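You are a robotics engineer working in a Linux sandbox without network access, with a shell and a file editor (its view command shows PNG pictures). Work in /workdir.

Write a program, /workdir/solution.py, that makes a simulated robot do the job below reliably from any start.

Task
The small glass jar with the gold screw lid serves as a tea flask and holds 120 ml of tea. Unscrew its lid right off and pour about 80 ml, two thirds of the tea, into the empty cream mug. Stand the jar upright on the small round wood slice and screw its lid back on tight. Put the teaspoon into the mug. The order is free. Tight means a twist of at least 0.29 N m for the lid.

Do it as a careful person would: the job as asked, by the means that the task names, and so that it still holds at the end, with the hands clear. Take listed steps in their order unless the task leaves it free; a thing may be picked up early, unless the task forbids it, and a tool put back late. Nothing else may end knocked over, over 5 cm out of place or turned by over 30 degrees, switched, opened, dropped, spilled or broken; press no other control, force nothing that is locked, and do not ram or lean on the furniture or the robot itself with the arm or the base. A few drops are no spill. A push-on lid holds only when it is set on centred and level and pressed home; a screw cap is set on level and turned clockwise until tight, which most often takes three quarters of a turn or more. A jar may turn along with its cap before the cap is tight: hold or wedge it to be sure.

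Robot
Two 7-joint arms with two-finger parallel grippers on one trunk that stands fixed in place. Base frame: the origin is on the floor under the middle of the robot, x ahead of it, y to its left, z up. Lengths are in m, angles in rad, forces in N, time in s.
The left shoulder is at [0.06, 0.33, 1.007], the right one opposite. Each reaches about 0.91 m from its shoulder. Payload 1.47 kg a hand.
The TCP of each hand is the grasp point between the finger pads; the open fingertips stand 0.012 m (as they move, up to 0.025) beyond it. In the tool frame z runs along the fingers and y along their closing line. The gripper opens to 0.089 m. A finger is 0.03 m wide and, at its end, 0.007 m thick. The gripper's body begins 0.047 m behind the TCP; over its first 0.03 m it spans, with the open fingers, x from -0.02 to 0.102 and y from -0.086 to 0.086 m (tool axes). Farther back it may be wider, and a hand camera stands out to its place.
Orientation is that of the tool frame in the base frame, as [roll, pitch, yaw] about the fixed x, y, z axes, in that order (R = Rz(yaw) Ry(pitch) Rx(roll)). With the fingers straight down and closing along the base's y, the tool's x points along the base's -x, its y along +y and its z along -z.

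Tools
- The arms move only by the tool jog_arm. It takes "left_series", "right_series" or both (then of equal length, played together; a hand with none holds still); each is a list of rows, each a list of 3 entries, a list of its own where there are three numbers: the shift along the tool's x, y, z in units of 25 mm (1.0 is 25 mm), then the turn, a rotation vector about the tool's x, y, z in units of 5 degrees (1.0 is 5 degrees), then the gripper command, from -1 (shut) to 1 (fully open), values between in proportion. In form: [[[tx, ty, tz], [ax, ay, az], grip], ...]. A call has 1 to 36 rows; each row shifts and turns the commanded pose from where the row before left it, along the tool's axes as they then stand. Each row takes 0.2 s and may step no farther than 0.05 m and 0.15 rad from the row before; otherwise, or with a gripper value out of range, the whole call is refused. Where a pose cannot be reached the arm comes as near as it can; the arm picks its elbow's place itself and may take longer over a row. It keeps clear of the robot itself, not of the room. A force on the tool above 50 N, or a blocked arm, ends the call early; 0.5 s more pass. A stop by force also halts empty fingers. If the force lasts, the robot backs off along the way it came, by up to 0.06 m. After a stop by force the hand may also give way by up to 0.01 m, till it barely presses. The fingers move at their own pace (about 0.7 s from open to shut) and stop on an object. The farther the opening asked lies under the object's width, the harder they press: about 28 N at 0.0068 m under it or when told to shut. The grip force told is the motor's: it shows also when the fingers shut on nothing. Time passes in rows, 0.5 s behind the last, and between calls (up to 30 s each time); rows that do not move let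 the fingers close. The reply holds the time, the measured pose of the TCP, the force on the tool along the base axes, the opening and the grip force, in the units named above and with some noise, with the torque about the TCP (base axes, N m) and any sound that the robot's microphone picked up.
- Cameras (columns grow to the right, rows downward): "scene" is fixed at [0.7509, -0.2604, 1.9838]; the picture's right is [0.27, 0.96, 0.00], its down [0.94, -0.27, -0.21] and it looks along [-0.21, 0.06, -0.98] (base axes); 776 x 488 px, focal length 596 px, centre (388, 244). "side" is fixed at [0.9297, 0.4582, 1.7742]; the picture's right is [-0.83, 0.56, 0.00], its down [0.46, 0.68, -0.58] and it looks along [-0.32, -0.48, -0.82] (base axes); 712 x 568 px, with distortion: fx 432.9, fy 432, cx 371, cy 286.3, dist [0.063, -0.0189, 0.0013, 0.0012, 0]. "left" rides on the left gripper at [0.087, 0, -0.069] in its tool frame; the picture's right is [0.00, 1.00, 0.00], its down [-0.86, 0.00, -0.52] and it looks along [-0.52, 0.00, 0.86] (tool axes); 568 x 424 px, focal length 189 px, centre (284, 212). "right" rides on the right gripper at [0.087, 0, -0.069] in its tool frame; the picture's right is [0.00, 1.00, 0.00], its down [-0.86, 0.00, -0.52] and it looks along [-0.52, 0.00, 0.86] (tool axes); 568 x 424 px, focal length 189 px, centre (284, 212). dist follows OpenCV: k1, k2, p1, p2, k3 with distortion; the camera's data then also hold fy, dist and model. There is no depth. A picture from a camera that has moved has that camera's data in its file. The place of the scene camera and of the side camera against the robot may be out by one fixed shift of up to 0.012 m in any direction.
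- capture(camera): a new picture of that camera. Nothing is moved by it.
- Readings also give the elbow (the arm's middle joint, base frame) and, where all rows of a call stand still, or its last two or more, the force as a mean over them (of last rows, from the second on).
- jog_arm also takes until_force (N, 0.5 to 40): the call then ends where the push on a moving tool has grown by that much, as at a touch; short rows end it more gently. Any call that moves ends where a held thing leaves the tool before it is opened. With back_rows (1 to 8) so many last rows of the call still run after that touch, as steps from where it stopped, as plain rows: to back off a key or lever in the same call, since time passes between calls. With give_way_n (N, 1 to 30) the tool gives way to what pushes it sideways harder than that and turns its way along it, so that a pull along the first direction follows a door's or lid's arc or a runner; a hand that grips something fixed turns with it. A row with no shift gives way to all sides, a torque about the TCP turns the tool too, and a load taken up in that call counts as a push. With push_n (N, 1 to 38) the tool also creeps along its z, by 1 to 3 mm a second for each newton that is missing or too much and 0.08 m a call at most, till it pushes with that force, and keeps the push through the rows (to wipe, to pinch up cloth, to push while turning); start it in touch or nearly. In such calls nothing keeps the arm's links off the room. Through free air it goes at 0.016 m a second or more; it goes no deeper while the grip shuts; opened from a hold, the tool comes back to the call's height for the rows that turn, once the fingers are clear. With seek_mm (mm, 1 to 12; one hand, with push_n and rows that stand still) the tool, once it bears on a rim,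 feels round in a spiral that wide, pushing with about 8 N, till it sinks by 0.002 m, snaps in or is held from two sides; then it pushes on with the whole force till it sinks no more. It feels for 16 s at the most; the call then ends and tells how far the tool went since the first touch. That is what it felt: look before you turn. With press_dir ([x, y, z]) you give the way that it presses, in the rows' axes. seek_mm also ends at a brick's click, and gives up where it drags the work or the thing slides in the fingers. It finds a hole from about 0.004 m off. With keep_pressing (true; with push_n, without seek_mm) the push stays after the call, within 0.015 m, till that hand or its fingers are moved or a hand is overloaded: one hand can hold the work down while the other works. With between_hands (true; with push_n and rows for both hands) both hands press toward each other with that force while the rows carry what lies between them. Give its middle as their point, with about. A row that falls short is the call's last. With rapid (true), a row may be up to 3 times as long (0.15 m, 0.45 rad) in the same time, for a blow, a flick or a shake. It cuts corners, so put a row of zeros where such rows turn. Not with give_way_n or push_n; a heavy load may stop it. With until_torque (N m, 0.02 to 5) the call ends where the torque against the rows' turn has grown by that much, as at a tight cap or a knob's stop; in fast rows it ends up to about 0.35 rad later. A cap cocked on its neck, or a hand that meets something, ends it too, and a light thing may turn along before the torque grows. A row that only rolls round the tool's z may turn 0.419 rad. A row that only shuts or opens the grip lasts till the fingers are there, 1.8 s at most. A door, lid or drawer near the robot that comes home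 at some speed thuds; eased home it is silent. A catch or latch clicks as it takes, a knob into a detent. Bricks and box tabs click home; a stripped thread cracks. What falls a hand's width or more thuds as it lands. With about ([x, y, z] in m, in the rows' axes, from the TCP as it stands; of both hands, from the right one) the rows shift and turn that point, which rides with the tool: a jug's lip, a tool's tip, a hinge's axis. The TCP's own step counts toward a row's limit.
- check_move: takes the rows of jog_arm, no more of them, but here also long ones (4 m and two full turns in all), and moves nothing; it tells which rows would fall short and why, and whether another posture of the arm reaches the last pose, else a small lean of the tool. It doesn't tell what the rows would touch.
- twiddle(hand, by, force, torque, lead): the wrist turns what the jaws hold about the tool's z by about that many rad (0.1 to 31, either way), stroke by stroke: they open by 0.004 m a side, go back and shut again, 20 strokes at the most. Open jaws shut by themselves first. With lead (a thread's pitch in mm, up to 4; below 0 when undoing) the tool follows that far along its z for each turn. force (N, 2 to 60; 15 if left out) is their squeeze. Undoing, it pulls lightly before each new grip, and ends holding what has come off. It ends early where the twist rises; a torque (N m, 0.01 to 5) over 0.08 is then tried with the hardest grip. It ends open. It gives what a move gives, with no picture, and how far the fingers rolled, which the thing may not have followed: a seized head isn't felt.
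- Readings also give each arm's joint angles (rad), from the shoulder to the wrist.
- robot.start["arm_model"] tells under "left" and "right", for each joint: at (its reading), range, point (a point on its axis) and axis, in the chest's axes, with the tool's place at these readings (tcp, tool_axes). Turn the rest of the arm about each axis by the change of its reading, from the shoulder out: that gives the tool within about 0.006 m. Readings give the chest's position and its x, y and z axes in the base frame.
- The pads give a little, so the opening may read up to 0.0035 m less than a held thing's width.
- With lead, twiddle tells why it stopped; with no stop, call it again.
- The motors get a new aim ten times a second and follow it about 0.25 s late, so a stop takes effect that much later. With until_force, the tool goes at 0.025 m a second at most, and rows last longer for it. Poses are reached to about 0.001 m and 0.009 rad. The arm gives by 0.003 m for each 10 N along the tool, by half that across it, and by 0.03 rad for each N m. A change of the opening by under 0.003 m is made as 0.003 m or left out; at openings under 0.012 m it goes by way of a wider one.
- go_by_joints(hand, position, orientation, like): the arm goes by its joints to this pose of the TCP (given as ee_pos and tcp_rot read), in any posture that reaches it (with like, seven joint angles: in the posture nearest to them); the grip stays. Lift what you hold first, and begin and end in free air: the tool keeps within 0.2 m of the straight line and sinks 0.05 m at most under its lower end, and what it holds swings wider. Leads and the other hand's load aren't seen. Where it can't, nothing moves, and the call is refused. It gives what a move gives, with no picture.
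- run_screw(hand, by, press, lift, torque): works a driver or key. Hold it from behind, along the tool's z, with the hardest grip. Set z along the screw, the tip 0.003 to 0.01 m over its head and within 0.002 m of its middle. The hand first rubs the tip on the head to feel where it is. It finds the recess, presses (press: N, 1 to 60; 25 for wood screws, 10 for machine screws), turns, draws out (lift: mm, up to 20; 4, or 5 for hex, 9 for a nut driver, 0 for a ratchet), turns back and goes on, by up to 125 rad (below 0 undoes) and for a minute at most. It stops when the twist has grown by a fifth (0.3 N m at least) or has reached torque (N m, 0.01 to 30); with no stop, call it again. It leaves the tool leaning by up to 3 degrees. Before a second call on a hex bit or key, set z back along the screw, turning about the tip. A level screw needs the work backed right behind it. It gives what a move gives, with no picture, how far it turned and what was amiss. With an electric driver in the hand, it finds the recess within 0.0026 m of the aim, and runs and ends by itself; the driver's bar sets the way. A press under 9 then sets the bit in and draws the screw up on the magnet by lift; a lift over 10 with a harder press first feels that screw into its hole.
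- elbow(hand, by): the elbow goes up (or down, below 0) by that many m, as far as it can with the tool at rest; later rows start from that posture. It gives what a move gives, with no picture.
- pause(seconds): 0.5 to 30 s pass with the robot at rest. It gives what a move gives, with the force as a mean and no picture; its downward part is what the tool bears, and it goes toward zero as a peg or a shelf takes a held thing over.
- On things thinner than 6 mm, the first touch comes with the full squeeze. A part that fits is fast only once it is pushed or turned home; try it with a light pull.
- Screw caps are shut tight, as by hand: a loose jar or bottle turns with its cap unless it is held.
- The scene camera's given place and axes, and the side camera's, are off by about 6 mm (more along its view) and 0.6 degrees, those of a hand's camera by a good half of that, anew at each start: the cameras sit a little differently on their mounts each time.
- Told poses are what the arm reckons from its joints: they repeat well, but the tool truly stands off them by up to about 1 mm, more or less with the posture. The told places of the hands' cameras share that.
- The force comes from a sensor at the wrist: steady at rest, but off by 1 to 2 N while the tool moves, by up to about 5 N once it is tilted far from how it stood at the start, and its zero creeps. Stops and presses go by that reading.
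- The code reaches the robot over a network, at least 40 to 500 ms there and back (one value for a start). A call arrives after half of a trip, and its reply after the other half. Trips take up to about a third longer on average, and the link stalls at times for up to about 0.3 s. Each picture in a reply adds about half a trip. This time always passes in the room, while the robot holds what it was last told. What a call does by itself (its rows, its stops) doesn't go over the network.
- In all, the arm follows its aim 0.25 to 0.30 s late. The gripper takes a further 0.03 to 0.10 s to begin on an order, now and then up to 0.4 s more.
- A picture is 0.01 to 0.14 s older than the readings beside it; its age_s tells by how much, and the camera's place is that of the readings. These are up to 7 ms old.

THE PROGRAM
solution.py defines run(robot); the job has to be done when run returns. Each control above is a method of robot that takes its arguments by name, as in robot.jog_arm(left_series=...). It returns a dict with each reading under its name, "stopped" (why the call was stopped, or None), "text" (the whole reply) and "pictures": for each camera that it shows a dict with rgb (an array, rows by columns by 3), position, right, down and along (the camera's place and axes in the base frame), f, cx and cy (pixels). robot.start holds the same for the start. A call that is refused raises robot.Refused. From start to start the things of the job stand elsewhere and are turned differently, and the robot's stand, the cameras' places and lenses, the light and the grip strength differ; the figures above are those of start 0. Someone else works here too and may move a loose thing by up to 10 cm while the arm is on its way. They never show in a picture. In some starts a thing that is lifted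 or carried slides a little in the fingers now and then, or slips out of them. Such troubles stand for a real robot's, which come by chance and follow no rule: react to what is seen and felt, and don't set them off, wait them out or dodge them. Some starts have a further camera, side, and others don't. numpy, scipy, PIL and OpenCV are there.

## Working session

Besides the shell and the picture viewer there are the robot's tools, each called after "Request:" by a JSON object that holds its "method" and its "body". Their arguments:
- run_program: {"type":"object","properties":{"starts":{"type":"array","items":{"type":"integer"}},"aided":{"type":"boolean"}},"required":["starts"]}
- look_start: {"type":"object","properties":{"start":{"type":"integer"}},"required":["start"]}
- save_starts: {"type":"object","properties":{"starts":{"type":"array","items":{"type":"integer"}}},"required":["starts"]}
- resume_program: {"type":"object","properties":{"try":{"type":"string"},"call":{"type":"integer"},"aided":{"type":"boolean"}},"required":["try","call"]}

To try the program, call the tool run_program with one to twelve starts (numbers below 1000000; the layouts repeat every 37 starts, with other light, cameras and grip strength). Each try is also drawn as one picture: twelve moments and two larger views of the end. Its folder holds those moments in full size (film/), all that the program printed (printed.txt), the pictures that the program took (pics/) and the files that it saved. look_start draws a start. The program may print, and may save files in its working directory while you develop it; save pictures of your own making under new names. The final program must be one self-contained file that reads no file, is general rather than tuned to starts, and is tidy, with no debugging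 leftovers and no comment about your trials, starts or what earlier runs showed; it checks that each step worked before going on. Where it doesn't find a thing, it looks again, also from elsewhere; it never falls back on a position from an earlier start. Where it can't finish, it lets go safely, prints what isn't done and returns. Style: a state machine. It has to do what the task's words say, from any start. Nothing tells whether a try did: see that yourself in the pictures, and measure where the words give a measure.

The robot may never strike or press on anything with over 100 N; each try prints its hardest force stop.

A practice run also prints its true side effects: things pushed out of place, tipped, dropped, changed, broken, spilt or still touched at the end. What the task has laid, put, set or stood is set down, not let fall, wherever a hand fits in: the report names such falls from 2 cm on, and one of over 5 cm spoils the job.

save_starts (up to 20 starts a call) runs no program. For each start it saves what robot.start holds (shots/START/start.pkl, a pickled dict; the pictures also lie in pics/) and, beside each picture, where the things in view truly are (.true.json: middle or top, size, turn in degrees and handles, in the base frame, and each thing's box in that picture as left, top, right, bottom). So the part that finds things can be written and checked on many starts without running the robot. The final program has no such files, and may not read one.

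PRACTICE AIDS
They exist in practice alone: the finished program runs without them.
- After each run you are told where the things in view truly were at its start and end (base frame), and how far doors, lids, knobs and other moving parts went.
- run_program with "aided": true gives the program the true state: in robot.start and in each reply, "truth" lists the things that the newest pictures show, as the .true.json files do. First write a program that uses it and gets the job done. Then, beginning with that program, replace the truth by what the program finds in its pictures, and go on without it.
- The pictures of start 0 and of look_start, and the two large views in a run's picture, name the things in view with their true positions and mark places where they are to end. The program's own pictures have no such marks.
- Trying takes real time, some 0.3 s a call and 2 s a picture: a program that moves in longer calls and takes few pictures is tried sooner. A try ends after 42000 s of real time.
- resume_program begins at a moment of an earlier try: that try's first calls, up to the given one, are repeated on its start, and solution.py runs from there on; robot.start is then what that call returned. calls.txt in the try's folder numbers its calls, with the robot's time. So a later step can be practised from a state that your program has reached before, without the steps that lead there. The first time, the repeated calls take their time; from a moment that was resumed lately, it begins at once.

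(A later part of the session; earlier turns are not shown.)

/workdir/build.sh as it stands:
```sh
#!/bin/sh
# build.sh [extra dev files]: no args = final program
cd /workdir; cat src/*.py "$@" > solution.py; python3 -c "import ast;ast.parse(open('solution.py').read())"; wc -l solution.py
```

View /tmp/m.png

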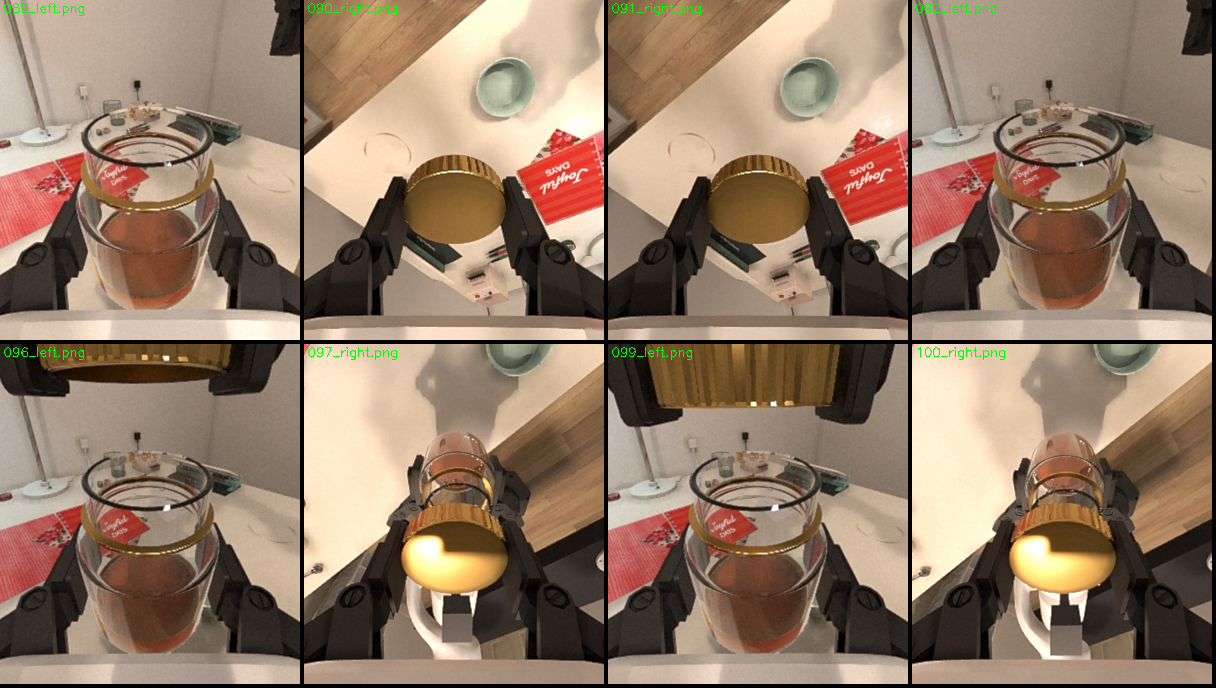

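```bash
cd /workdir && ./build.sh && diff solution.py /tmp/final_v2.py && echo same && wc -l src/*.py && cat src/d_jar.py
```

```text
1599 solution.py
same
  153 src/a_head.py
   72 src/b_view.py
  198 src/c_find.py
  161 src/d_jar.py
  169 src/e_arm.py
  846 src/f_job.py
 1599 total
# ---------------------------------------------------------------- the jar and its tea

def jar_cells(step=0.0015):
    """Points that fill the jar's inside evenly, and the ml that each stands for."""
    across = np.arange(-0.033, 0.0331, step)
    cells = grid(across, across, np.arange(0, MOUTH_HEIGHT, step)).reshape(-1, 3)
    cells += np.random.default_rng(0).uniform(-step / 2, step / 2, cells.shape)
    wall = np.interp(cells[:, 2], [0.058, 0.071], [JAR_INNER_RADIUS, NECK_INNER_RADIUS])
    return cells[(gap(cells, 0) < wall) & (cells[:, 2] > JAR_FLOOR)], 1e6 * step ** 3


CELLS, CELL_ML = jar_cells()
OUTLINE_FIT = 0.25
LIP, LID_MIDDLE = np.array([MOUTH_RADIUS, 0, MOUTH_HEIGHT]), UP * (LID_TOP - LID_HEIGHT / 2)
JAR_HULL = np.vstack([radius * toward(np.arange(0, 360, 20)) + UP * height
                      for radius, height in ((0.037, -0.003), (0.036, 0.06), (0.029, LID_TOP))])


def tilt_that_keeps(volume):
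    """Tilt in degrees at which the jar holds just this many ml."""
    tilts = np.arange(100, 20, -2)
    below_lip = CELLS - [NECK_INNER_RADIUS, 0, MOUTH_HEIGHT]
    kept = [CELL_ML * np.sum(below_lip @ turn([0, 1, 0], tilt)[2] < 0) for tilt in tilts]
    return np.interp(volume, kept, tilts)


def line_on_wall(view, wall, low, high):
    """Height between low and high at which a stretch of wall (points at its foot) turns lighter, and by how much."""
    heights = np.arange(low, high, 0.00025)
    light = np.exp(view.sample(wall + UP * heights[:, None, None])[..., 0]).mean(1)
    index = np.argmax(light[12:] - light[:-12] + light[9:-3] - light[3:-9])
    return heights[index + 6], np.log(light[index + 12] / light[index])


def tea_in_jar(view, foot):
    """ml in the upright jar, from a level view of its near wall; None if no tea line shows."""
    wall = foot + JAR_INNER_RADIUS * toward(heading_of(view.place - foot) + np.arange(-40, 41, 4))
    level, contrast = line_on_wall(view, wall, 0.028, 0.056)
    return 1e6 * np.pi * JAR_INNER_RADIUS ** 2 * (level - JAR_FLOOR) if contrast > 0.25 else None


def tea_in_mug(view, foot):
    """ml in the mug, from how far under the rim the tea meets its far wall; None if no tea line shows."""
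    wall = foot + MUG_INNER_RADIUS * toward(heading_of(foot - view.place) + np.arange(-30, 31, 2))
    level, contrast = line_on_wall(view, wall, 0.002, 0.05)
    level += MUG_HEIGHT - line_on_wall(view, wall, MUG_HEIGHT - 0.008, MUG_HEIGHT + 0.005)[0]
    return 1e6 * np.pi * MUG_INNER_RADIUS ** 2 * (level - MUG_FLOOR) if contrast > 0.15 else None


def tipped_jar(lip, heading, tilt):
    """Pose of the jar (foot; z along it, x toward its lip) when tipped toward heading with its lip at a point."""
    axes = turn(UP, heading) @ turn([0, 1, 0], tilt)
    return Pose(lip - axes @ LIP, axes)


def lying_jar(place, heading):
    """Pose of the jar on its side, with its middle over a place on the desk and its lid toward heading."""
    return Pose(place + UP * JAR_RADIUS - LID_TOP / 2 * toward(heading), turn(UP, heading) @ turn([0, 1, 0], 90))


def lid_grip(foot, heading, lean):
    """Tool pose that has the pads on the lid of an upright jar, just clear of the glass."""
    sine, cosine = np.sin(np.radians(lean)), np.cos(np.radians(lean))
    place = foot + UP * (0.075 + 0.022 * cosine + FINGER_HALF_WIDTH * abs(sine)) - 0.012 * sine * toward(heading)
    return Pose(place, tool_axes(heading, lean))


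def ring_outline(eye, radius, height, half, arc):
    """Points on the outline of a ring round the jar as seen from eye, and the way out at each (jar axes)."""
    radial = toward(heading_of(eye) + np.arange(-arc, arc + 1, 5))
    core = radius * radial + UP * height
    across = np.cross(core - eye, np.cross(UP, radial))
    outward = np.vstack([across, -across]) / np.tile(np.linalg.norm(across, axis=1), 2)[:, None]
    return np.vstack([core, core]) + half * outward, outward


def collar_outline(eye):
    return ring_outline(eye, COLLAR_RADIUS - COLLAR_HALF, COLLAR_HEIGHT, COLLAR_HALF, 90)


def mouth_outline(eye):
    return ring_outline(eye, MOUTH_RADIUS - MOUTH_HALF, MOUTH_HEIGHT - MOUTH_HALF, MOUTH_HALF, 175)


def lid_outline(eye):
    """In the axes of a jar that the lid would be tight on."""
    radial = toward(np.arange(0, 360, 6))
    flanks = toward(heading_of(eye) + np.degrees(np.arccos(min(LID_RADIUS / gap(eye, 0), 1))) * np.repeat([-1, 1], 6))
    points = [LID_RADIUS * flanks + np.outer(LID_TOP - np.tile(np.linspace(0.1, 0.9, 6), 2) * LID_HEIGHT, UP)]
    outward = [flanks]
    for face, height in ((UP, LID_TOP), (-UP, LID_TOP - LID_HEIGHT)):
        rim = LID_RADIUS * radial + UP * height
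        to_side, to_face = ((eye - rim) * radial).sum(1), (eye - rim) @ face
        normal = np.abs(to_face)[:, None] * radial + np.outer(np.abs(to_side), face)
        points.append(rim[to_side * to_face < 0])
        outward.append((normal / np.hypot(to_side, to_face)[:, None])[to_side * to_face < 0])
    return np.vstack(points), np.vstack(outward)


def fit_jar(view, guess, *outlines):
    """The pose near guess at which the outlines lie on edges in the view, and the share of them that does.

    Collar and lid show as gold, the glass mouth as a thin dark ring.
    """
    gold = 1 - ramp(view.image[..., 2] - np.maximum(view.image[..., 1] - 0.25, 0), 0.5, 0.02) ** 2
    image = np.dstack([gold, ramp(narrow_peaks(-view.image[..., 0], 0.05 * view.focal), 0.03, 0.4)])
    pivot, lever, stiffness = UP * COLLAR_HEIGHT, 0.03, 0.02

    def model(change):
        """The pose for a change (shift, lever times turn), its outline, and the contrast across that outline."""
        def contrast(shifts, depth):
            inner, outer = (view.sample(pose.points(points + shifts + way * outward), image) for way in (-depth, depth))
            return np.choose(layers, np.moveaxis(inner - outer, -1, 0))

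        rotation = Rotation.from_rotvec(np.r_[change[3:] / lever, 0]).as_matrix()
        pose = guess @ Pose(pivot + change[:3] - rotation @ pivot, rotation)
        parts = [outline(pose.inverse().points(view.place)) for outline in outlines]
        layers = np.repeat([outline is mouth_outline for outline in outlines], [len(part[0]) for part in parts])
        points, outward = map(np.vstack, zip(*parts))
        return pose, points, outward, contrast

    def fit_from(pitch):
        change = np.array([0, 0, 0, 0, lever * np.radians(pitch)])
        contrast = model(change)[-1]
        change[:3] = maximise(lambda shifts, _: contrast(shifts[:, None], 0.0012).sum(1),
                              [0] * 3, [0.016] * 3, 17, 1)[0]
        for reach in (0.004, 0.003, 0.003, 0.002, 0.002, 0.001, 0.001, 0.001):
            pose, points, outward, contrast = model(change)
            offsets = np.linspace(-reach, reach, 21)
            profiles = contrast(offsets[:, None, None] * outward, 0.0005)
            miss = offsets[profiles.argmax(0)]
            weight = ramp(profiles.max(0), 0.08, 0.25) / (1 + (2.5 * miss / reach) ** 4)
            slopes = np.hstack([outward, np.cross(points - pivot, outward)[:, :2] / lever])
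            change += np.linalg.solve(slopes.T * weight @ slopes + stiffness * np.eye(5),
                                      slopes.T * weight @ miss - stiffness * change)
        return pose, weight.mean()

    return max(map(fit_from, (0, -6, 6)), key=lambda result: result[1])


def is_seated(lid, jar):
    return np.linalg.norm(lid.place - jar.place) < 0.007


def lid_on_jar(view, jar):
    """How the lid lies on the jar, seated or cocked, as the pose of a jar that it would be tight on; or None."""
    neck = view.sample(jar.points(grid([-0.02], np.linspace(-0.025, 0.025, 11), np.linspace(0.082, 0.1, 10))[0]))
    if tinted_like(neck, ROUND_TOPS["lid"]).mean() < 0.12:
        return None
    fits = [fit_jar(view, jar, lid_outline)]
    for heading in range(0, 360, 45):
        axes, middle = turn(toward(heading + 90), 20), LID_MIDDLE + 0.007 * (toward(heading) + UP)
        fits.append(fit_jar(view, jar @ Pose(middle - axes @ LID_MIDDLE, axes), lid_outline))
    lid, fit = max(fits, key=lambda result: result[1])
    shift = lid.points(LID_MIDDLE) - jar.points(LID_MIDDLE)
    if np.linalg.norm(shift) > 0.018:
        return None
    is_cocked = np.linalg.norm(jar.way_to(lid)[1]) > np.radians(7) and (fit > 0.6 or shift[2] > 0)
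    return lid if is_cocked else jar.moved(at_height(shift, max(shift[2], 0)))
```

```bash
cd /workdir && cat src/a_head.py src/b_view.py
```

```text
"""Serve tea from a screw-top jar: open it, pour, close it, stand it on the wood slice, add the spoon.

One hand (the lid hand) lifts the jar by its lid and passes it to the other (the
pour hand), which holds the glass while the lid is turned and does the pouring.
Everything is found with the two hand cameras. Job is the state machine.
"""
import itertools
from collections import Counter, namedtuple

import cv2
import numpy as np
from scipy.spatial.transform import Rotation

HANDS = ("left", "right")
UP = np.array([0.0, 0.0, 1.0])

# Sizes in m. The heights of a thing count from its foot.
DESK = 0.75
JAR_RADIUS, JAR_INNER_RADIUS, JAR_FLOOR = 0.0335, 0.0315, 0.003
COLLAR_RADIUS, COLLAR_HALF, COLLAR_HEIGHT = 0.0283, 0.0015, 0.072
MOUTH_RADIUS, MOUTH_HALF, MOUTH_HEIGHT, NECK_INNER_RADIUS = 0.025, 0.0007, 0.088, 0.0232
LID_RADIUS, LID_HEIGHT, LID_TOP = 0.029, 0.015, 0.091
MUG_RADIUS, MUG_INNER_RADIUS, MUG_FLOOR, MUG_HEIGHT = 0.039, 0.035, 0.0065, 0.095
SLICE_RADIUS, SLICE_HEIGHT = 0.030, 0.008
SPOON_TIP = np.array([0.07, 0, 0.011])  # from the desk under its middle, x toward the bowl
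FULL_OPENING, FINGER_HALF_WIDTH = 0.089, 0.015
CAMERA_CORNER = np.array([0.112, 0, -0.065])  # the outer front edge of a hand's camera, in tool axes
WRIST, WRIST_RADIUS = np.array([-0.076, 0, -0.247]), 0.048  # hangs under a leaning hand, in tool axes


class Trouble(Exception):
    """A step did not work out."""


# ---------------------------------------------------------------- geometry

class Pose(namedtuple("Pose", "place axes")):
    def moved(self, shift):
        return Pose(self.place + shift, self.axes)

    def raised_to(self, z):
        return Pose(at_height(self.place, z), self.axes)

    def points(self, local):
        return self.place + np.asarray(local) @ self.axes.T

    def inverse(self):
        return Pose(-self.axes.T @ self.place, self.axes.T)

    def __matmul__(self, other):
        return Pose(self.points(other.place), self.axes @ other.axes)

    def way_to(self, other):
        """Shift and rotation vector, in base axes, that lead to another pose."""
        return other.place - self.place, Rotation.from_matrix(other.axes @ self.axes.T).as_rotvec()


def unit(vector):
    return np.asarray(vector, float) / np.linalg.norm(vector)


def turn(axis, degrees):
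    return Rotation.from_rotvec(np.radians(degrees) * np.asarray(axis, float)).as_matrix()


def turned(axis, degrees):
    return Pose(np.zeros(3), turn(axis, degrees))


def toward(heading):
    """Level unit vector(s) for heading(s) in degrees."""
    angle = np.radians(heading)
    return np.stack([np.cos(angle), np.sin(angle), 0 * angle], -1)


def wrapped(degrees):
    return (degrees + 180) % 360 - 180


def heading_of(vector):
    return np.degrees(np.arctan2(vector[1], vector[0]))


def gap(a, b):
    """Level distance between points."""
    return np.linalg.norm((np.asarray(a) - b)[..., :2], axis=-1)


def at_height(point, z):
    return np.array([point[0], point[1], z])


def tool_axes(heading, lean=0.0):
    """Fingers down, then leaned to point along heading, with the camera on the far or upper side."""
    ahead = toward(heading)
    side = np.cross(ahead, UP)
    return turn(side, lean) @ np.column_stack([ahead, side, -UP])


def finger_reach(opening):
    """How far the fingertips stand beyond the TCP."""
    return np.interp(opening, [0, 0.03, 0.058, 0.075, FULL_OPENING], [0.0245, 0.025, 0.022, 0.018, 0.012])


def hand_points(opening):
    """Points that outline the gripper, its camera and the wrist as it may swivel, in tool axes."""
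    tip, pad, knuckle = finger_reach(opening), opening / 2, 0.06 + 0.3 * opening
    points = [grid(np.linspace(-0.04, 0.04, 5), np.linspace(-0.05, 0.05, 5), [-0.055, -0.1]).reshape(-1, 3),
              grid([-0.058, 0.06, 0.085, 0.112], [-0.025, 0, 0.025], [-0.065, -0.1]).reshape(-1, 3)]
    depths = [-0.05, tip - 0.048, tip - 0.036, tip - 0.012, tip]
    for z in np.linspace(-0.05, tip, 14):
        half_width = np.interp(z, depths, [0.02, 0.02, 0.016, 0.016, 0.015])
        outer = np.interp(z, depths, [knuckle, pad + 0.032, pad + 0.015, pad + 0.012, pad + 0.007])
        across = np.linspace(pad, outer, 5)
        points.append(grid([-half_width, 0, half_width], np.r_[across, -across], [z]).reshape(-1, 3))
    ball = [WRIST_RADIUS * unit(way) for way in itertools.product((-1, 0, 1), repeat=3) if any(way)]
    for swivel in (-25, 0, 25):
        points += [centre + ball for centre in np.linspace([0, 0, -0.14], turn(UP, swivel) @ WRIST, 6)]
    return np.vstack(points)


def clearance(points, foot, radius, height, hollow=0.0):
    """Least distance from points to an upright cylinder or tube that stands on the desk."""
    distance = gap(points, foot)
    aside = np.maximum(distance - radius, hollow - distance)
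    return np.hypot(np.maximum(aside, 0), np.maximum(points[..., 2] - DESK - height, 0)).min()


def steps_along(start, poses, step, step_angle):
    """Poses in even steps on straight lines through the given ones."""
    for pose in poses:
        shift, rotation = start.way_to(pose)
        count = int(max(np.linalg.norm(shift) / step, np.linalg.norm(rotation) / step_angle)) + 1
        for share in np.arange(1, count + 1) / count:
            yield Pose(start.place + share * shift, Rotation.from_rotvec(share * rotation).as_matrix() @ start.axes)
        start = pose


def grid(*ranges):
    return np.stack(np.meshgrid(*ranges, indexing="ij"), -1)


def maximise(score, start, span, steps, rounds):
    """Coarse-to-fine grid search. score takes rows of parameters and the present grid step."""
    best, span = np.asarray(start, float), np.asarray(span, float)
    for count in [steps] + [5] * rounds:
        trials = best + grid(*[np.linspace(-1, 1, count)] * len(best)).reshape(-1, len(best)) * span
        span = span * 2 / (count - 1)
        values = score(trials, span[0])
        best = trials[np.argmax(values)]
    return best, values.max()


# ---------------------------------------------------------------- pictures

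class View:
    """A hand camera picture as log brightness, redness and yellowness relative to the bare desk, and glare."""

    def __init__(self, picture, tool, opening, mount):
        self.tool, self.place = tool, tool.points(mount)
        self.axes = np.column_stack([picture["right"], picture["down"], picture["along"]])
        self.focal, self.centre = picture["f"], np.array([picture["cx"], picture["cy"]]) - 0.5
        rgb = cv2.GaussianBlur(np.asarray(picture["rgb"], np.float32), (0, 0), 0.6)
        red, green, blue = np.moveaxis(np.log(rgb + 12), -1, 0)
        self.image = np.dstack([(red + green + blue) / 3, red - green, green - blue, rgb[..., 1] > 240])
        self.clear = np.ones(rgb.shape[:2], np.float32)
        self.hide(grid([-0.1, 0.042], [-0.09, 0.09], [-0.047]))
        for side in (-1, 1):
            across = side * (opening / 2 + np.array([-0.002, 0.012]))
            self.hide(grid([-0.017, 0.017], across, finger_reach(opening) + np.array([-0.04, 0.001])))
            self.hide(grid([-0.017, 0.02], [across.mean(), side * 0.09], [-0.047, finger_reach(opening) - 0.035]))
        self.image[..., :3] -= self.desk_colour(rgb, opening)

    def desk_colour(self, rgb, opening):
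        """The commonest tint among the bright, even parts of the picture. If they are burnt out, the pads tell it."""
        light = self.image[..., 0]
        even = (np.abs(light - cv2.blur(light, (9, 9))) < 0.02) & (self.clear > 0)
        level = np.percentile(light[even], 80)
        bright = even & (light > level - 0.35)
        unburnt = bright & (rgb.max(-1) < 250)
        if unburnt.sum() > 0.5 * bright.sum():
            return np.float32([level, *np.median(self.image[unburnt, 1:3], axis=0)])
        pads = grid(np.linspace(-0.01, 0.01, 9), (opening / 2 + 0.003) * np.array([-1, 1]), np.linspace(-0.02, 0, 9))
        colour = np.median(self.sample(self.tool.points(pads), rgb).reshape(-1, 3), axis=0)
        return np.float32([level, *(-0.8 * np.diff(np.log(colour + 1)) - 0.06)])

    def hide(self, tool_points):
        """Mark what lies behind a convex part of the hand or its load as not seen."""
        corners = self.pixels(self.tool.points(tool_points.reshape(-1, 3)))
        cv2.fillConvexPoly(self.clear, cv2.convexHull(corners.round().astype(np.int32)), 0)

    def pixels(self, points):
        local = (points - self.place) @ self.axes
        return self.centre + self.focal * local[..., :2] / np.maximum(local[..., 2:], 0.005)

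    def sample(self, points, image=None):
        image = self.image if image is None else image
        where = self.pixels(points).astype(np.float32).reshape(len(points), -1, 2)
        values = cv2.remap(image, where, None, cv2.INTER_LINEAR)
        return values.reshape(points.shape[:-1] + image.shape[2:])

    def sees(self, points):
        return self.sample(points, self.clear) > 0.99


def mount_error(views):
    """Shift of a hand camera on its mount (tool axes), from the outline of the wide open fingers."""
    edges = [([-0.010, 0.0446, 0.0108], [0.012, 0.0446, 0.0108], [0, -1, 0]),
             ([-0.014, 0.0446, -0.024], [-0.014, 0.0446, 0.007], [0, -1, 0]),
             ([0.0152, 0.0465, 0.0104], [0.0152, 0.0500, 0.0104], [0.7, 0, 0.7]),
             ([0.016, 0.0515, -0.022], [0.016, 0.0515, 0.006], [0, 1, 0])]
    outline = np.vstack([np.linspace(a, b, 10) * [1, side, 1] for a, b, _ in edges for side in (-1, 1)])
    outward = np.vstack([np.tile(out, (10, 1)) * [1, side, 1] for _, _, out in edges for side in (-1, 1)])

    def contrast(shifts, step):
        total = 0
        for view in views:
            outer, inner = (view.sample(view.tool.points(outline + way * outward - shifts[:, None]))[..., 0]
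                            for way in max(step, 0.0005) * np.array([1, -1]))
            total = total + np.tanh(3 * (np.exp(outer) - np.exp(inner))).mean(1)
        return total

    return maximise(contrast, [0, 0, 0], [0.009] * 3, 13, 4)[0]
```

```bash
cd /workdir && cat src/e_arm.py && sed -n 1,330p src/f_job.py
```

```text
# ---------------------------------------------------------------- one arm

# The jar held by its lid is "jar"; held by its body it is "glass".
LOAD_WIDTHS = {"jar": (0.045, 0.0615), "lid": (0.054, 0.0615), "glass": (0.06, 0.071), "fallen jar": (0.06, 0.071),
               "spoon": (0.0008, 0.03)}


class Arm:
    """Kinematics, motion, gripper and camera of one arm. readings is shared and kept up to date by both."""

    def __init__(self, robot, hand, readings):
        self.robot, self.hand, self.readings = robot, hand, readings
        model, chest = robot.start["arm_model"][hand], np.array(robot.start["chest position"])
        self.zero, self.limits = np.array(model["at"]), np.array(model["range"]).T + [[0.05], [-0.05]]
        self.pivots, self.joint_axes = chest + model["point"], np.array([unit(axis) for axis in model["axis"]])
        self.zero_pose = Pose(chest + model["tcp"], Rotation.from_matrix(np.transpose(model["tool_axes"])).as_matrix())
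        self.shoulder, self.side = self.pivots[0], np.sign(self.pivots[0][1])
        self.mount = self.pose.inverse().points(robot.start["pictures"][hand]["position"])
        self.asked_opening, self.load = FULL_OPENING, None

    @property
    def pose(self):
        return Pose(self.reading("ee_pos"), Rotation.from_euler("xyz", self.reading("tcp_rot")).as_matrix())

    @property
    def width(self):
        return float(self.reading("grip_width"))

    def reading(self, name):
        return np.array(self.readings[f"{self.hand}_{name}"])

    def heading_to(self, point):
        return heading_of(point - self.shoulder)

    def kinematics(self, joints):
        """Tool pose and Jacobian; turns are weighted by a lever of 0.3 m."""
        chain, pivots, axes = Pose(np.zeros(3), np.eye(3)), [], []
        turns = Rotation.from_rotvec(self.joint_axes * (joints - self.zero)[:, None]).as_matrix()
        for pivot, axis, rotation in zip(self.pivots, self.joint_axes, turns):
            pivots.append(chain.points(pivot))
            axes.append(chain.axes @ axis)
            chain = chain @ Pose(pivot - rotation @ pivot, rotation)
        pose = chain @ self.zero_pose
        return pose, np.hstack([np.cross(axes, pose.place - pivots), 0.3 * np.array(axes)]).T

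    def solve(self, pose, joints, weights=1.0):
        """Joint angles near the given ones that reach pose, and how freely the arm moves there (0: out of reach)."""
        for _ in range(30):
            now, jacobian = self.kinematics(joints)
            shift, rotation = now.way_to(pose)
            error = np.r_[shift, 0.3 * rotation]
            if np.linalg.norm(error) < 3e-4:
                return joints, np.linalg.svd(jacobian, compute_uv=False)[-1]
            jacobian = jacobian * weights
            change = weights * (jacobian.T @ np.linalg.solve(jacobian @ jacobian.T + 1e-4 * np.eye(6), error))
            joints = np.clip(joints + change * min(1, 0.4 / np.abs(change).max()), *self.limits)
        return joints, 0.0

    def posture(self, pose, *onward):
        """An elbow-up posture for pose from which the onward poses are within easy reach, or None."""
        heading = self.heading_to(pose.place - 0.3 * pose.axes[:, 2])
        roll = wrapped(heading_of(pose.axes[:, 1]) + 90 - heading)
        sense = np.sign(self.joint_axes[0][2])
        for wrist in (np.clip(roll, -150, 150), -150 * np.sign(roll))[:1 + (abs(roll) > 120)]:
            seed = np.array([sense * np.radians(heading), 0.5, 0, 1.5, 0, 0.8, -sense * np.radians(wrist)])
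            joints, freedom = self.solve(pose, seed, np.array([1, 1, 0.1, 1, 1, 1, 1]))
            if freedom > 0.04 and all(self.solve(other, joints)[1] > 0.04 for other in onward):
                return joints
        return None

    def can_follow(self, poses):
        """Whether the arm can be led through poses from where it stands, with no joint whipping round."""
        joints = self.reading("joint angles")
        for pose in steps_along(self.pose, poses, 0.01, 0.03):
            before, (joints, freedom) = joints, self.solve(pose, joints)
            if freedom == 0 or np.abs(joints - before).max() > 0.2:
                return False
        return True

    def check_load(self):
        if self.load and not self.holding:
            lost, self.load = self.load, None
            raise Trouble(f"the {lost} has slipped out of the {self.hand} hand")

    def call(self, control, **arguments):
        """Use a control of the robot, making sure before and after that the hand still has its load."""
        self.check_load()
        reply = control(**arguments)
        self.readings.update(reply)
        self.check_load()
        return reply

    def jog(self, rows, **options):
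        """Play rows. Tells whether a touch, twist or search that was asked for ended them."""
        grip = float(2 * self.asked_opening / FULL_OPENING - 1)
        series = [[(shift / 0.025).tolist(), (np.degrees(spin) / 5).tolist(), grip] for shift, spin in rows]
        for first in range(0, len(series), 36):
            options[f"{self.hand}_series"] = series[first:first + 36]
            stopped = self.call(self.robot.jog_arm, **options)["stopped"]
            if stopped and ("asked" in stopped or "seek_mm" in options):
                return True
            if stopped:
                raise Trouble(stopped)
        return False

    def move(self, *poses, step=0.025, step_angle=0.12, **options):
        """Lead the tool through poses, and make sure that it arrives unless a touch or twist stops it."""
        path = [self.pose, *steps_along(self.pose, poses, step, step_angle)]
        touched = self.jog([np.array(a.way_to(b)) @ a.axes for a, b in zip(path, path[1:])], **options)
        if not touched and not self.is_at(poses[-1], 0.015, 0.08):
            raise Trouble(f"the {self.hand} hand fell short")
        return touched

    def is_at(self, pose, distance, angle):
        shift, rotation = self.pose.way_to(pose)
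        return np.linalg.norm(shift) < distance and np.linalg.norm(rotation) < angle

    def settle(self, *poses, **options):
        """Like move, but also takes out what error is left."""
        touched = self.move(*poses, **options)
        if not touched and not self.is_at(poses[-1], 0.0008, 0.008):
            self.move(poses[-1])
        return touched

    def gets_to(self, pose, *onward):
        """Go through free air to pose, in a posture that suits the onward poses. Stay put if there is no way."""
        joints = self.posture(pose, *onward)
        if joints is None:
            return False
        try:
            self.call(self.robot.go_by_joints, hand=self.hand, position=pose.place.tolist(), like=joints.tolist(),
                      orientation=Rotation.from_matrix(pose.axes).as_euler("xyz").tolist())
        except self.robot.Refused:
            if not self.can_follow([pose]):
                return False
            self.move(pose)
        if self.readings["stopped"] or not self.is_at(pose, 0.015, 0.08):
            raise Trouble(self.readings["stopped"] or f"the {self.hand} hand fell short")
        return True

    def travel(self, pose, *onward):
        if not self.gets_to(pose, *onward):
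            raise Trouble(f"a place is out of the {self.hand} hand's reach")

    def grip(self, opening):
        """Set the fingers. They first ease off a wide load, which might cling to a pad and be dragged along."""
        easing = self.width + np.array([0.0035, 0.007]) if self.holding not in (None, "spoon") else []
        self.load = None
        for self.asked_opening in [*easing, opening]:
            self.jog(np.zeros((1, 2, 3)))

    def grasp(self, load):
        self.grip(0)
        self.load = load
        if not self.holding:
            self.load = None
            raise Trouble(f"the {self.hand} hand has missed the {load}")

    @property
    def holding(self):
        """The load, while the fingers are still shut on something of its width."""
        narrowest, widest = LOAD_WIDTHS.get(self.load, (0, 0))
        return self.load if narrowest < self.width < widest else None

    def look(self):
        picture = self.robot.capture(camera=self.hand)["pictures"][self.hand]
        return View(picture, self.pose, self.width, self.mount)


# ---------------------------------------------------------------- the job

GOALS = {"pour": "pouring two thirds of the tea into the mug", "close": "screwing the lid back on tight",
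         "stand": "standing the jar on the wood slice", "spoon": "putting the teaspoon into the mug"}
TRIES = 8  # troubles after which a goal is given up
TEA, SERVING, SERVING_MARGIN = 120.0, 80.0, 6.0  # ml
TEA_LAG = 8.5  # ml more than the tilt alone keeps back are still in the jar when the stream has thinned out
STATION = np.array([0.66, 0.20, 0.93])  # the jar's foot while both hands work on it; y is toward the lid hand
BODY_GRIP_HEIGHT, BODY_GRIP_LEAN, CARRYING_TILT = 0.026, 96, 25
LIFT = 0.14  # carries the jar over the mug
TRAVEL_HEIGHT = 0.96
STROKE, SHORT_STROKE = 155, 40  # degrees that the lid hand can roll either way, with and without room to pass
LEAST_THREAD = 200  # degrees; a twist that rises sooner is not that of a tight lid
SNUG_TWIST, TIGHT_TWIST, FULL_TWIST = 0.15, 0.35, 0.47  # N m
CENTRED = 0.012  # how far the jar may be off the middle of what is under it
AROUND_LID, AROUND_SPOON = 0.076, 0.022  # openings
HEADING_OFFSETS = np.array([0, 20, -20, 40, -40, 60, -60, 80, -80])
POUR_ROLLS = np.array([0, 20, -20, 32, -32, 45, -45])
LOOKOUTS = [[(0.56, 0.15), (0.56, 0.42)], [(0.70, 0.13), (0.72, 0.33), (0.66, 0.55), (0.45, 0.36)]]


class Places(dict):
    def __missing__(self, name):
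        raise Trouble(f"the {name} has not been found")


class Job:
    """Each state is a method that returns the next state. A state that meets trouble leads to recover."""

    def __init__(self, robot):
        readings = dict(robot.start)
        self.robot, self.arms = robot, [Arm(robot, hand, readings) for hand in HANDS]
        self.lid_arm, self.pour_arm = self.arms
        self.places, self.headings, self.desk_map, self.desk_edge = Places(), {}, None, None
        self.handle_heading = self.pour_heading = self.pour_roll = self.lean = 0.0
        self.jar_in_hand = self.grip_on_lid = self.grip_on_spoon = self.rests = None
        self.tea, self.pours, self.lid_off, self.screwed = TEA, 0, False, LEAST_THREAD
        self.goal, self.done, self.troubles = "pour", {"close"}, Counter()

    @property
    def carrier(self):
        return next((arm for arm in (self.lid_arm, self.pour_arm) if arm.holding), None)

    # ------------------------------------------------------------ looking

    def nearest_arm(self, point):
        return min(self.arms, key=lambda arm: gap(point, arm.shoulder))

    @staticmethod
    def go_to_lookout(arm, spot=LOOKOUTS[0][-1]):
        arm.travel(Pose(np.array([spot[0], arm.side * spot[1], 1.0]), tool_axes(0, 35)))

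    @staticmethod
    def look_down_at(arm, point):
        heading = arm.heading_to(point)
        reach = np.clip(gap(point, arm.shoulder) - 0.085, 0.4, 0.8)
        place = at_height(arm.shoulder + reach * toward(heading), TRAVEL_HEIGHT)
        arm.travel(Pose(place, tool_axes(heading, 30 if reach < 0.7 else 37)))
        return arm.look()

    def note(self, name, sighting):
        self.places[name], self.headings[name] = sighting.place, sighting.heading

    def refresh(self, name, view, leeway=0.02):
        """Take a thing's place from a closer view, and return how far that lies from the one held so far."""
        before = self.places[name]
        sighting = sight([view], name, before, 0.12)
        if sighting.fit < SURE_FIT[name]:
            sighting = sight([view], name, before, 0.01)
        if sighting.fit < LIKELY_FIT:
            raise Trouble(f"the {name} is not where it was")
        self.note(name, sighting)
        if gap(sighting.place, before) > leeway:
            raise Trouble(f"the {name} has moved")
        return sighting.place - before

    def check_still_covered(self, name, view):
        """A thing that should be hidden under the jar must not show anywhere else."""
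        sighting = sight([view], name, self.places[name], 0.12)
        if sighting.fit > SURE_FIT[name] and gap(sighting.place, self.places[name]) > CENTRED:
            self.note(name, sighting)
            raise Trouble(f"the {name} has moved")

    def pick_out(self, name, views, arms):
        """A sure sighting or None. Doubtful matches, near the last known place or anywhere, get a closer look."""
        candidates = [sight(views, name)]
        if name in self.places:
            candidates += [sight(views, name, at_height(self.places[name], DESK), 0.12)]
        for sighting in candidates:
            enough = SURE_FIT[name]
            if LIKELY_FIT < sighting.fit < enough + 0.08:
                arm = min(arms, key=lambda each: gap(sighting.place, each.shoulder))
                views.append(self.look_down_at(arm, sighting.place))
                self.go_to_lookout(arm)
                sighting = sight(views[-1:], name, sighting.place, 0.05)
                if is_washed_out(views[-1], sighting.place):
                    enough = WASHED_OUT_FIT
            if sighting.fit > enough:
                return sighting
        return None

    def search(self, names, arms):
        """Look over the desk, from more places if need be, and note where things are. Returns the views."""
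        views, missing = [], list(names)
        for spots in LOOKOUTS:
            for arm, spot in itertools.product(arms, spots):
                self.go_to_lookout(arm, spot)
                views.append(arm.look())
            for name in list(missing):
                sighting = self.pick_out(name, views, arms)
                if sighting:
                    self.note(name, sighting)
                    missing.remove(name)
            if not missing:
                break
        for name in missing:
            self.places.pop(name, None)
        return views

    def see_jar(self, guesses, *outlines):
        """The pour hand's view with the jar blanked out, and the pose that these outlines show in it."""
        view = self.pour_arm.look()
        pose, fit = max((fit_jar(view, guess, *outlines) for guess in guesses), key=lambda result: result[1])
        if fit < OUTLINE_FIT:
            raise Trouble("the jar is not to be seen between the hands")
        view.hide((view.tool.inverse() @ pose).points(JAR_HULL))
        return view, pose

    def watch_jar(self):
        """See how the jar sits in the pour hand, where it may have slid or swung."""
        tool = self.pour_arm.pose
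        guesses = [tool @ turned([0, 1, 0], swing) @ self.jar_in_hand for swing in (0, 18, -18)]
        if self.lid_off:
            view, jar = self.see_jar(guesses, collar_outline, mouth_outline)
        else:
            view, jar = self.see_jar(guesses[:1], collar_outline, lid_outline)
        self.jar_in_hand = tool.inverse() @ jar
        return view

    def look_past_jar(self):
        view = self.carrier.look()
        view.hide(lid_grip(np.zeros(3), 0, self.lean).inverse().points(JAR_HULL))
        return view

    # ------------------------------------------------------------ planning

    def room(self, pose, opening, with_jar=False, hollow=0.0):
        """How far a hand at pose stays from the mug, its handle and, if asked, the jar; its wrist from the desk."""
        points, wrist, mug = pose.points(hand_points(opening)), pose.points(WRIST), self.places["mug"]
        rooms = [np.hypot(max(self.desk_edge - wrist[0], 0), max(wrist[2] - DESK, 0)) - WRIST_RADIUS - 0.015,
                 clearance(points, mug, MUG_RADIUS, MUG_HEIGHT, hollow)]
        rooms += [clearance(points, mug + out * toward(self.handle_heading), 0.01, MUG_HEIGHT - 0.01)
                  for out in (0.05, 0.068)]
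        if with_jar and "jar" in self.places:
            rooms.append(clearance(points, self.places["jar"], JAR_RADIUS, LID_TOP + SLICE_HEIGHT))
        return min(rooms)

    def can_reach_down(self, arm, pose, opening=AROUND_SPOON):
        return (self.room(pose, opening, with_jar=True) > 0.006
                and arm.posture(self.above(arm, pose), pose.moved(UP * 0.05), pose) is not None)

    def lid_grips(self, arm, *feet):
        """The least lean that serves for the jar at all these places, and the grip at each; None if there is none."""
        def grip_at(foot, lean, room):
            headings = arm.heading_to(foot) + np.roll(HEADING_OFFSETS, -self.troubles[self.goal])
            grips = (lid_grip(foot, heading, lean) for heading in headings)
            return next((grip for grip in grips if self.room(grip, AROUND_LID) > room
                         and arm.posture(grip.moved(UP * LIFT), grip) is not None), None)

        for room, lean in itertools.product((0.015, 0.005), range(0, 51, 5)):
            grips = [grip_at(foot, lean, room) for foot in feet]
            if all(grips):
                return lean, grips
        return None

    def carrying_grip(self, foot):
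        """The grip for the carried jar at foot, with the lean that it is held at; None if there is none."""
        arm = self.carrier
        grips = [lid_grip(foot, heading, self.lean) for heading in arm.heading_to(foot) + HEADING_OFFSETS]
        return next((grip for room, grip in itertools.product((0.015, 0.004), grips)
                     if self.room(grip, AROUND_LID) > room and arm.can_follow([grip.moved(UP * LIFT), grip])), None)

    def free_spot(self, radius, *arms):
        """The place nearest to these arms with bare desk all round and room for the hand."""
        points, bare = self.desk_map
        for name, size in (("mug", 0.1), ("slice", 0.04), ("spoon", 0.07), ("jar", 0.07)):
            if name in self.places:
                bare = np.minimum(bare, gap(points, self.places[name]) - size)
        points = points[bare > radius]
        if not len(points):
            raise Trouble("there is no free place on the desk")
        return points[np.argmin(np.max([gap(points, arm.shoulder) for arm in arms], axis=0))]

    def spot_for_both(self):
        return self.free_spot(0.055, *self.arms)

    def share_out_hands(self):
        """The pour hand has to reach the mug; the lid hand had best reach both jar and slice."""
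        def cost(pair):
            lid_arm, pour_arm = pair
            stretch = gap(self.places["mug"], pour_arm.shoulder)
            feet = [self.places[name] for name in ("jar", "slice") if name in self.places]
            relays = sum(self.lid_grips(lid_arm, foot) is None for foot in feet)
            return relays + stretch * (1 if stretch < 0.85 else 100)

        self.lid_arm, self.pour_arm = min(itertools.permutations(self.arms), key=cost)

    def station(self, tilt=0.0):
        foot = STATION * [1, self.lid_arm.side, 1]
        return Pose(foot, turn(UP, self.pour_arm.heading_to(foot)) @ turn([0, 1, 0], tilt))

    def station_grip(self, foot):
        """The lid hand's leaning grip at the station, turned to keep clear of the other hand's camera."""
        heading = self.pour_arm.heading_to(foot) - self.lid_arm.side * (80 + 0.8 * self.lean)
        return lid_grip(foot, heading, self.lean)

    def body_grip(self, back=0.0):
        """The pour hand's grip at the station, or a pose short of it. Far back it points down, to spare the wrist."""
        rise, lean = (0.02, 68) if back > 0.1 else (0, BODY_GRIP_LEAN)
        return self.station() @ Pose(np.array([-back, 0, BODY_GRIP_HEIGHT + rise]), tool_axes(0, lean))

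    def held_jar(self):
        return self.pour_arm.pose @ self.jar_in_hand

    def pour_grip(self, jar):
        return jar @ self.jar_in_hand.inverse()

    def pouring(self, tilt, back=0.0):
        """The pour hand's pose with the jar's lip over the mug, as low as the jar's side allows.

        The first trickle clings to the glass, so the lip starts beyond the mug's middle.
        Rolling the hand round to the jar's side takes it to a far mug.
        """
        height = MUG_HEIGHT + np.interp(tilt, [25, 50, 60, 70, 80, 90], [0.11, 0.068, 0.05, 0.037, 0.028, 0.021])
        beyond = np.interp(tilt, [66, 78], [0.01, 0.001]) - back
        lip = self.places["mug"] + UP * height + beyond * toward(self.pour_heading)
        return self.pour_grip(tipped_jar(lip, self.pour_heading, tilt) @ turned(UP, self.pour_roll))

    @staticmethod
    def above(arm, pose):
        """Clear over a pose near the desk; drawn in where the arm is near the end of its reach."""
        drawn_in = np.clip(gap(pose.place, arm.shoulder) - 0.65, 0, 0.035)
        return pose.raised_to(TRAVEL_HEIGHT - 0.02).moved(-drawn_in * toward(arm.heading_to(pose.place)))

    # ------------------------------------------------------------ states: getting the jar

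    def calibrate(self):
        for arm in self.arms:
            arm.grip(FULL_OPENING)
            views = [arm.look()]
            self.go_to_lookout(arm)
            arm.mount = arm.mount + mount_error(views + [arm.look()])
        return self.survey

    def survey(self):
        slice_before = self.places.get("slice")
        names = ["mug", "spoon"] + ["jar"] * (not self.lid_off) + ["slice"] * ("stand" not in self.done)
        views = self.search(names, self.arms)
        self.desk_map = points, bare = bare_desk(views)
        self.desk_edge = points[np.argmax(bare > 0.042), 0] - 0.042
        wood, jar = self.places.get("slice", slice_before), self.places.get("jar")
        apart = np.inf if wood is None or jar is None else gap(jar, wood)
        if apart < SLICE_RADIUS + 2 * JAR_RADIUS:
            self.places.update(slice=wood, jar=jar + UP * SLICE_HEIGHT * (apart < SLICE_RADIUS))
        if apart > CENTRED:
            self.done.discard("stand")
        arm = self.nearest_arm(self.places["mug"])
        view = self.look_down_at(arm, self.places["mug"])
        self.go_to_lookout(arm)
        self.refresh("mug", view)
        self.handle_heading = handle_heading(views + [view, view], self.places["mug"])
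        if "spoon" not in self.places and spoon_in_mug(view, self.places["mug"]) > IN_MUG_FIT:
            self.done.add("spoon")
        return self.decide

    def take_jar(self):
        """Lift the jar by its lid. Where the hand that needs it can't reach it, the other one passes it on."""
        jar = self.places.get("jar")
        if jar is None:
            return self.right_jar
        if self.goal == "stand":
            arm, onward = self.nearest_arm(self.places["slice"]), [self.places["slice"]]
        else:
            self.share_out_hands()
            arm, onward = self.lid_arm, []
        plan, after = self.lid_grips(arm, jar, *onward), self.decide
        if plan is None:
            arm = self.nearest_arm(jar)
            plan, after = self.lid_grips(arm, jar, self.spot_for_both()), self.pass_jar_on
        if plan is None:
            raise Trouble("the jar is out of reach")
        self.lean, grip = plan[0], plan[1][0]
        arm.travel(grip.moved(UP * LIFT), grip)
        grip = grip.moved(self.refresh("jar", arm.look()))
        arm.move(grip.moved(UP * 0.03))
        grip = grip.moved(self.refresh("jar", arm.look(), 0.012))
        arm.grip(AROUND_LID)
        arm.move(grip.moved(UP * 0.02))
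        self.close_on(arm, grip, "jar")
        arm.move(grip.moved(UP * LIFT), step=0.015)
        del self.places["jar"]
        return after

    def righting_plan(self, jar):
        """An arm, its grip on the fallen jar, and tool poses that stand it up or else lay it handier."""
        def is_free(arm, pose):
            x, _, z = pose.points(hand_points(FULL_OPENING)).T
            return np.all(z[x > self.desk_edge] > DESK + 0.004) and self.can_reach_down(arm, pose, FULL_OPENING)

        slants = [tool_axes(0, lean) for lean in (60, 75, 90, 105, 120, 135)] + [tool_axes(180, -40)]
        turns = [turn(UP, roll) @ axes for roll in (0, 13, -13, 26, -26) for axes in slants]
        grips = [Pose(UP * LID_TOP / 2 - 0.008 * axes[:, 2], axes) for axes in turns]
        for upright, arm in itertools.product((True, False), self.arms):
            spot = self.free_spot(0.07, arm)
            headings = arm.heading_to(spot) + np.r_[HEADING_OFFSETS if upright else [120, -120, 90, -90]]
            rests = [Pose(spot, turn(UP, heading)) if upright else lying_jar(spot, heading) for heading in headings]
            for grip in (grip for grip in grips if is_free(arm, jar @ grip)):
                poses = [rest @ grip for rest in rests if is_free(arm, rest @ grip)]
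                if poses:
                    return arm, jar @ grip, poses
        raise Trouble("the fallen jar can't be reached")

    def right_jar(self):
        """A jar that stands nowhere may have fallen over: take it by its body and stand it up."""
        self.search(["fallen jar"], self.arms)
        arm, grip, rests = self.righting_plan(lying_jar(self.places["fallen jar"], self.headings["fallen jar"]))
        arm.travel(self.above(arm, grip), grip)
        grip = grip.moved(self.refresh("fallen jar", arm.look()))
        self.rests = rests + [grip]
        arm.move(grip.moved(UP * 0.06))
```

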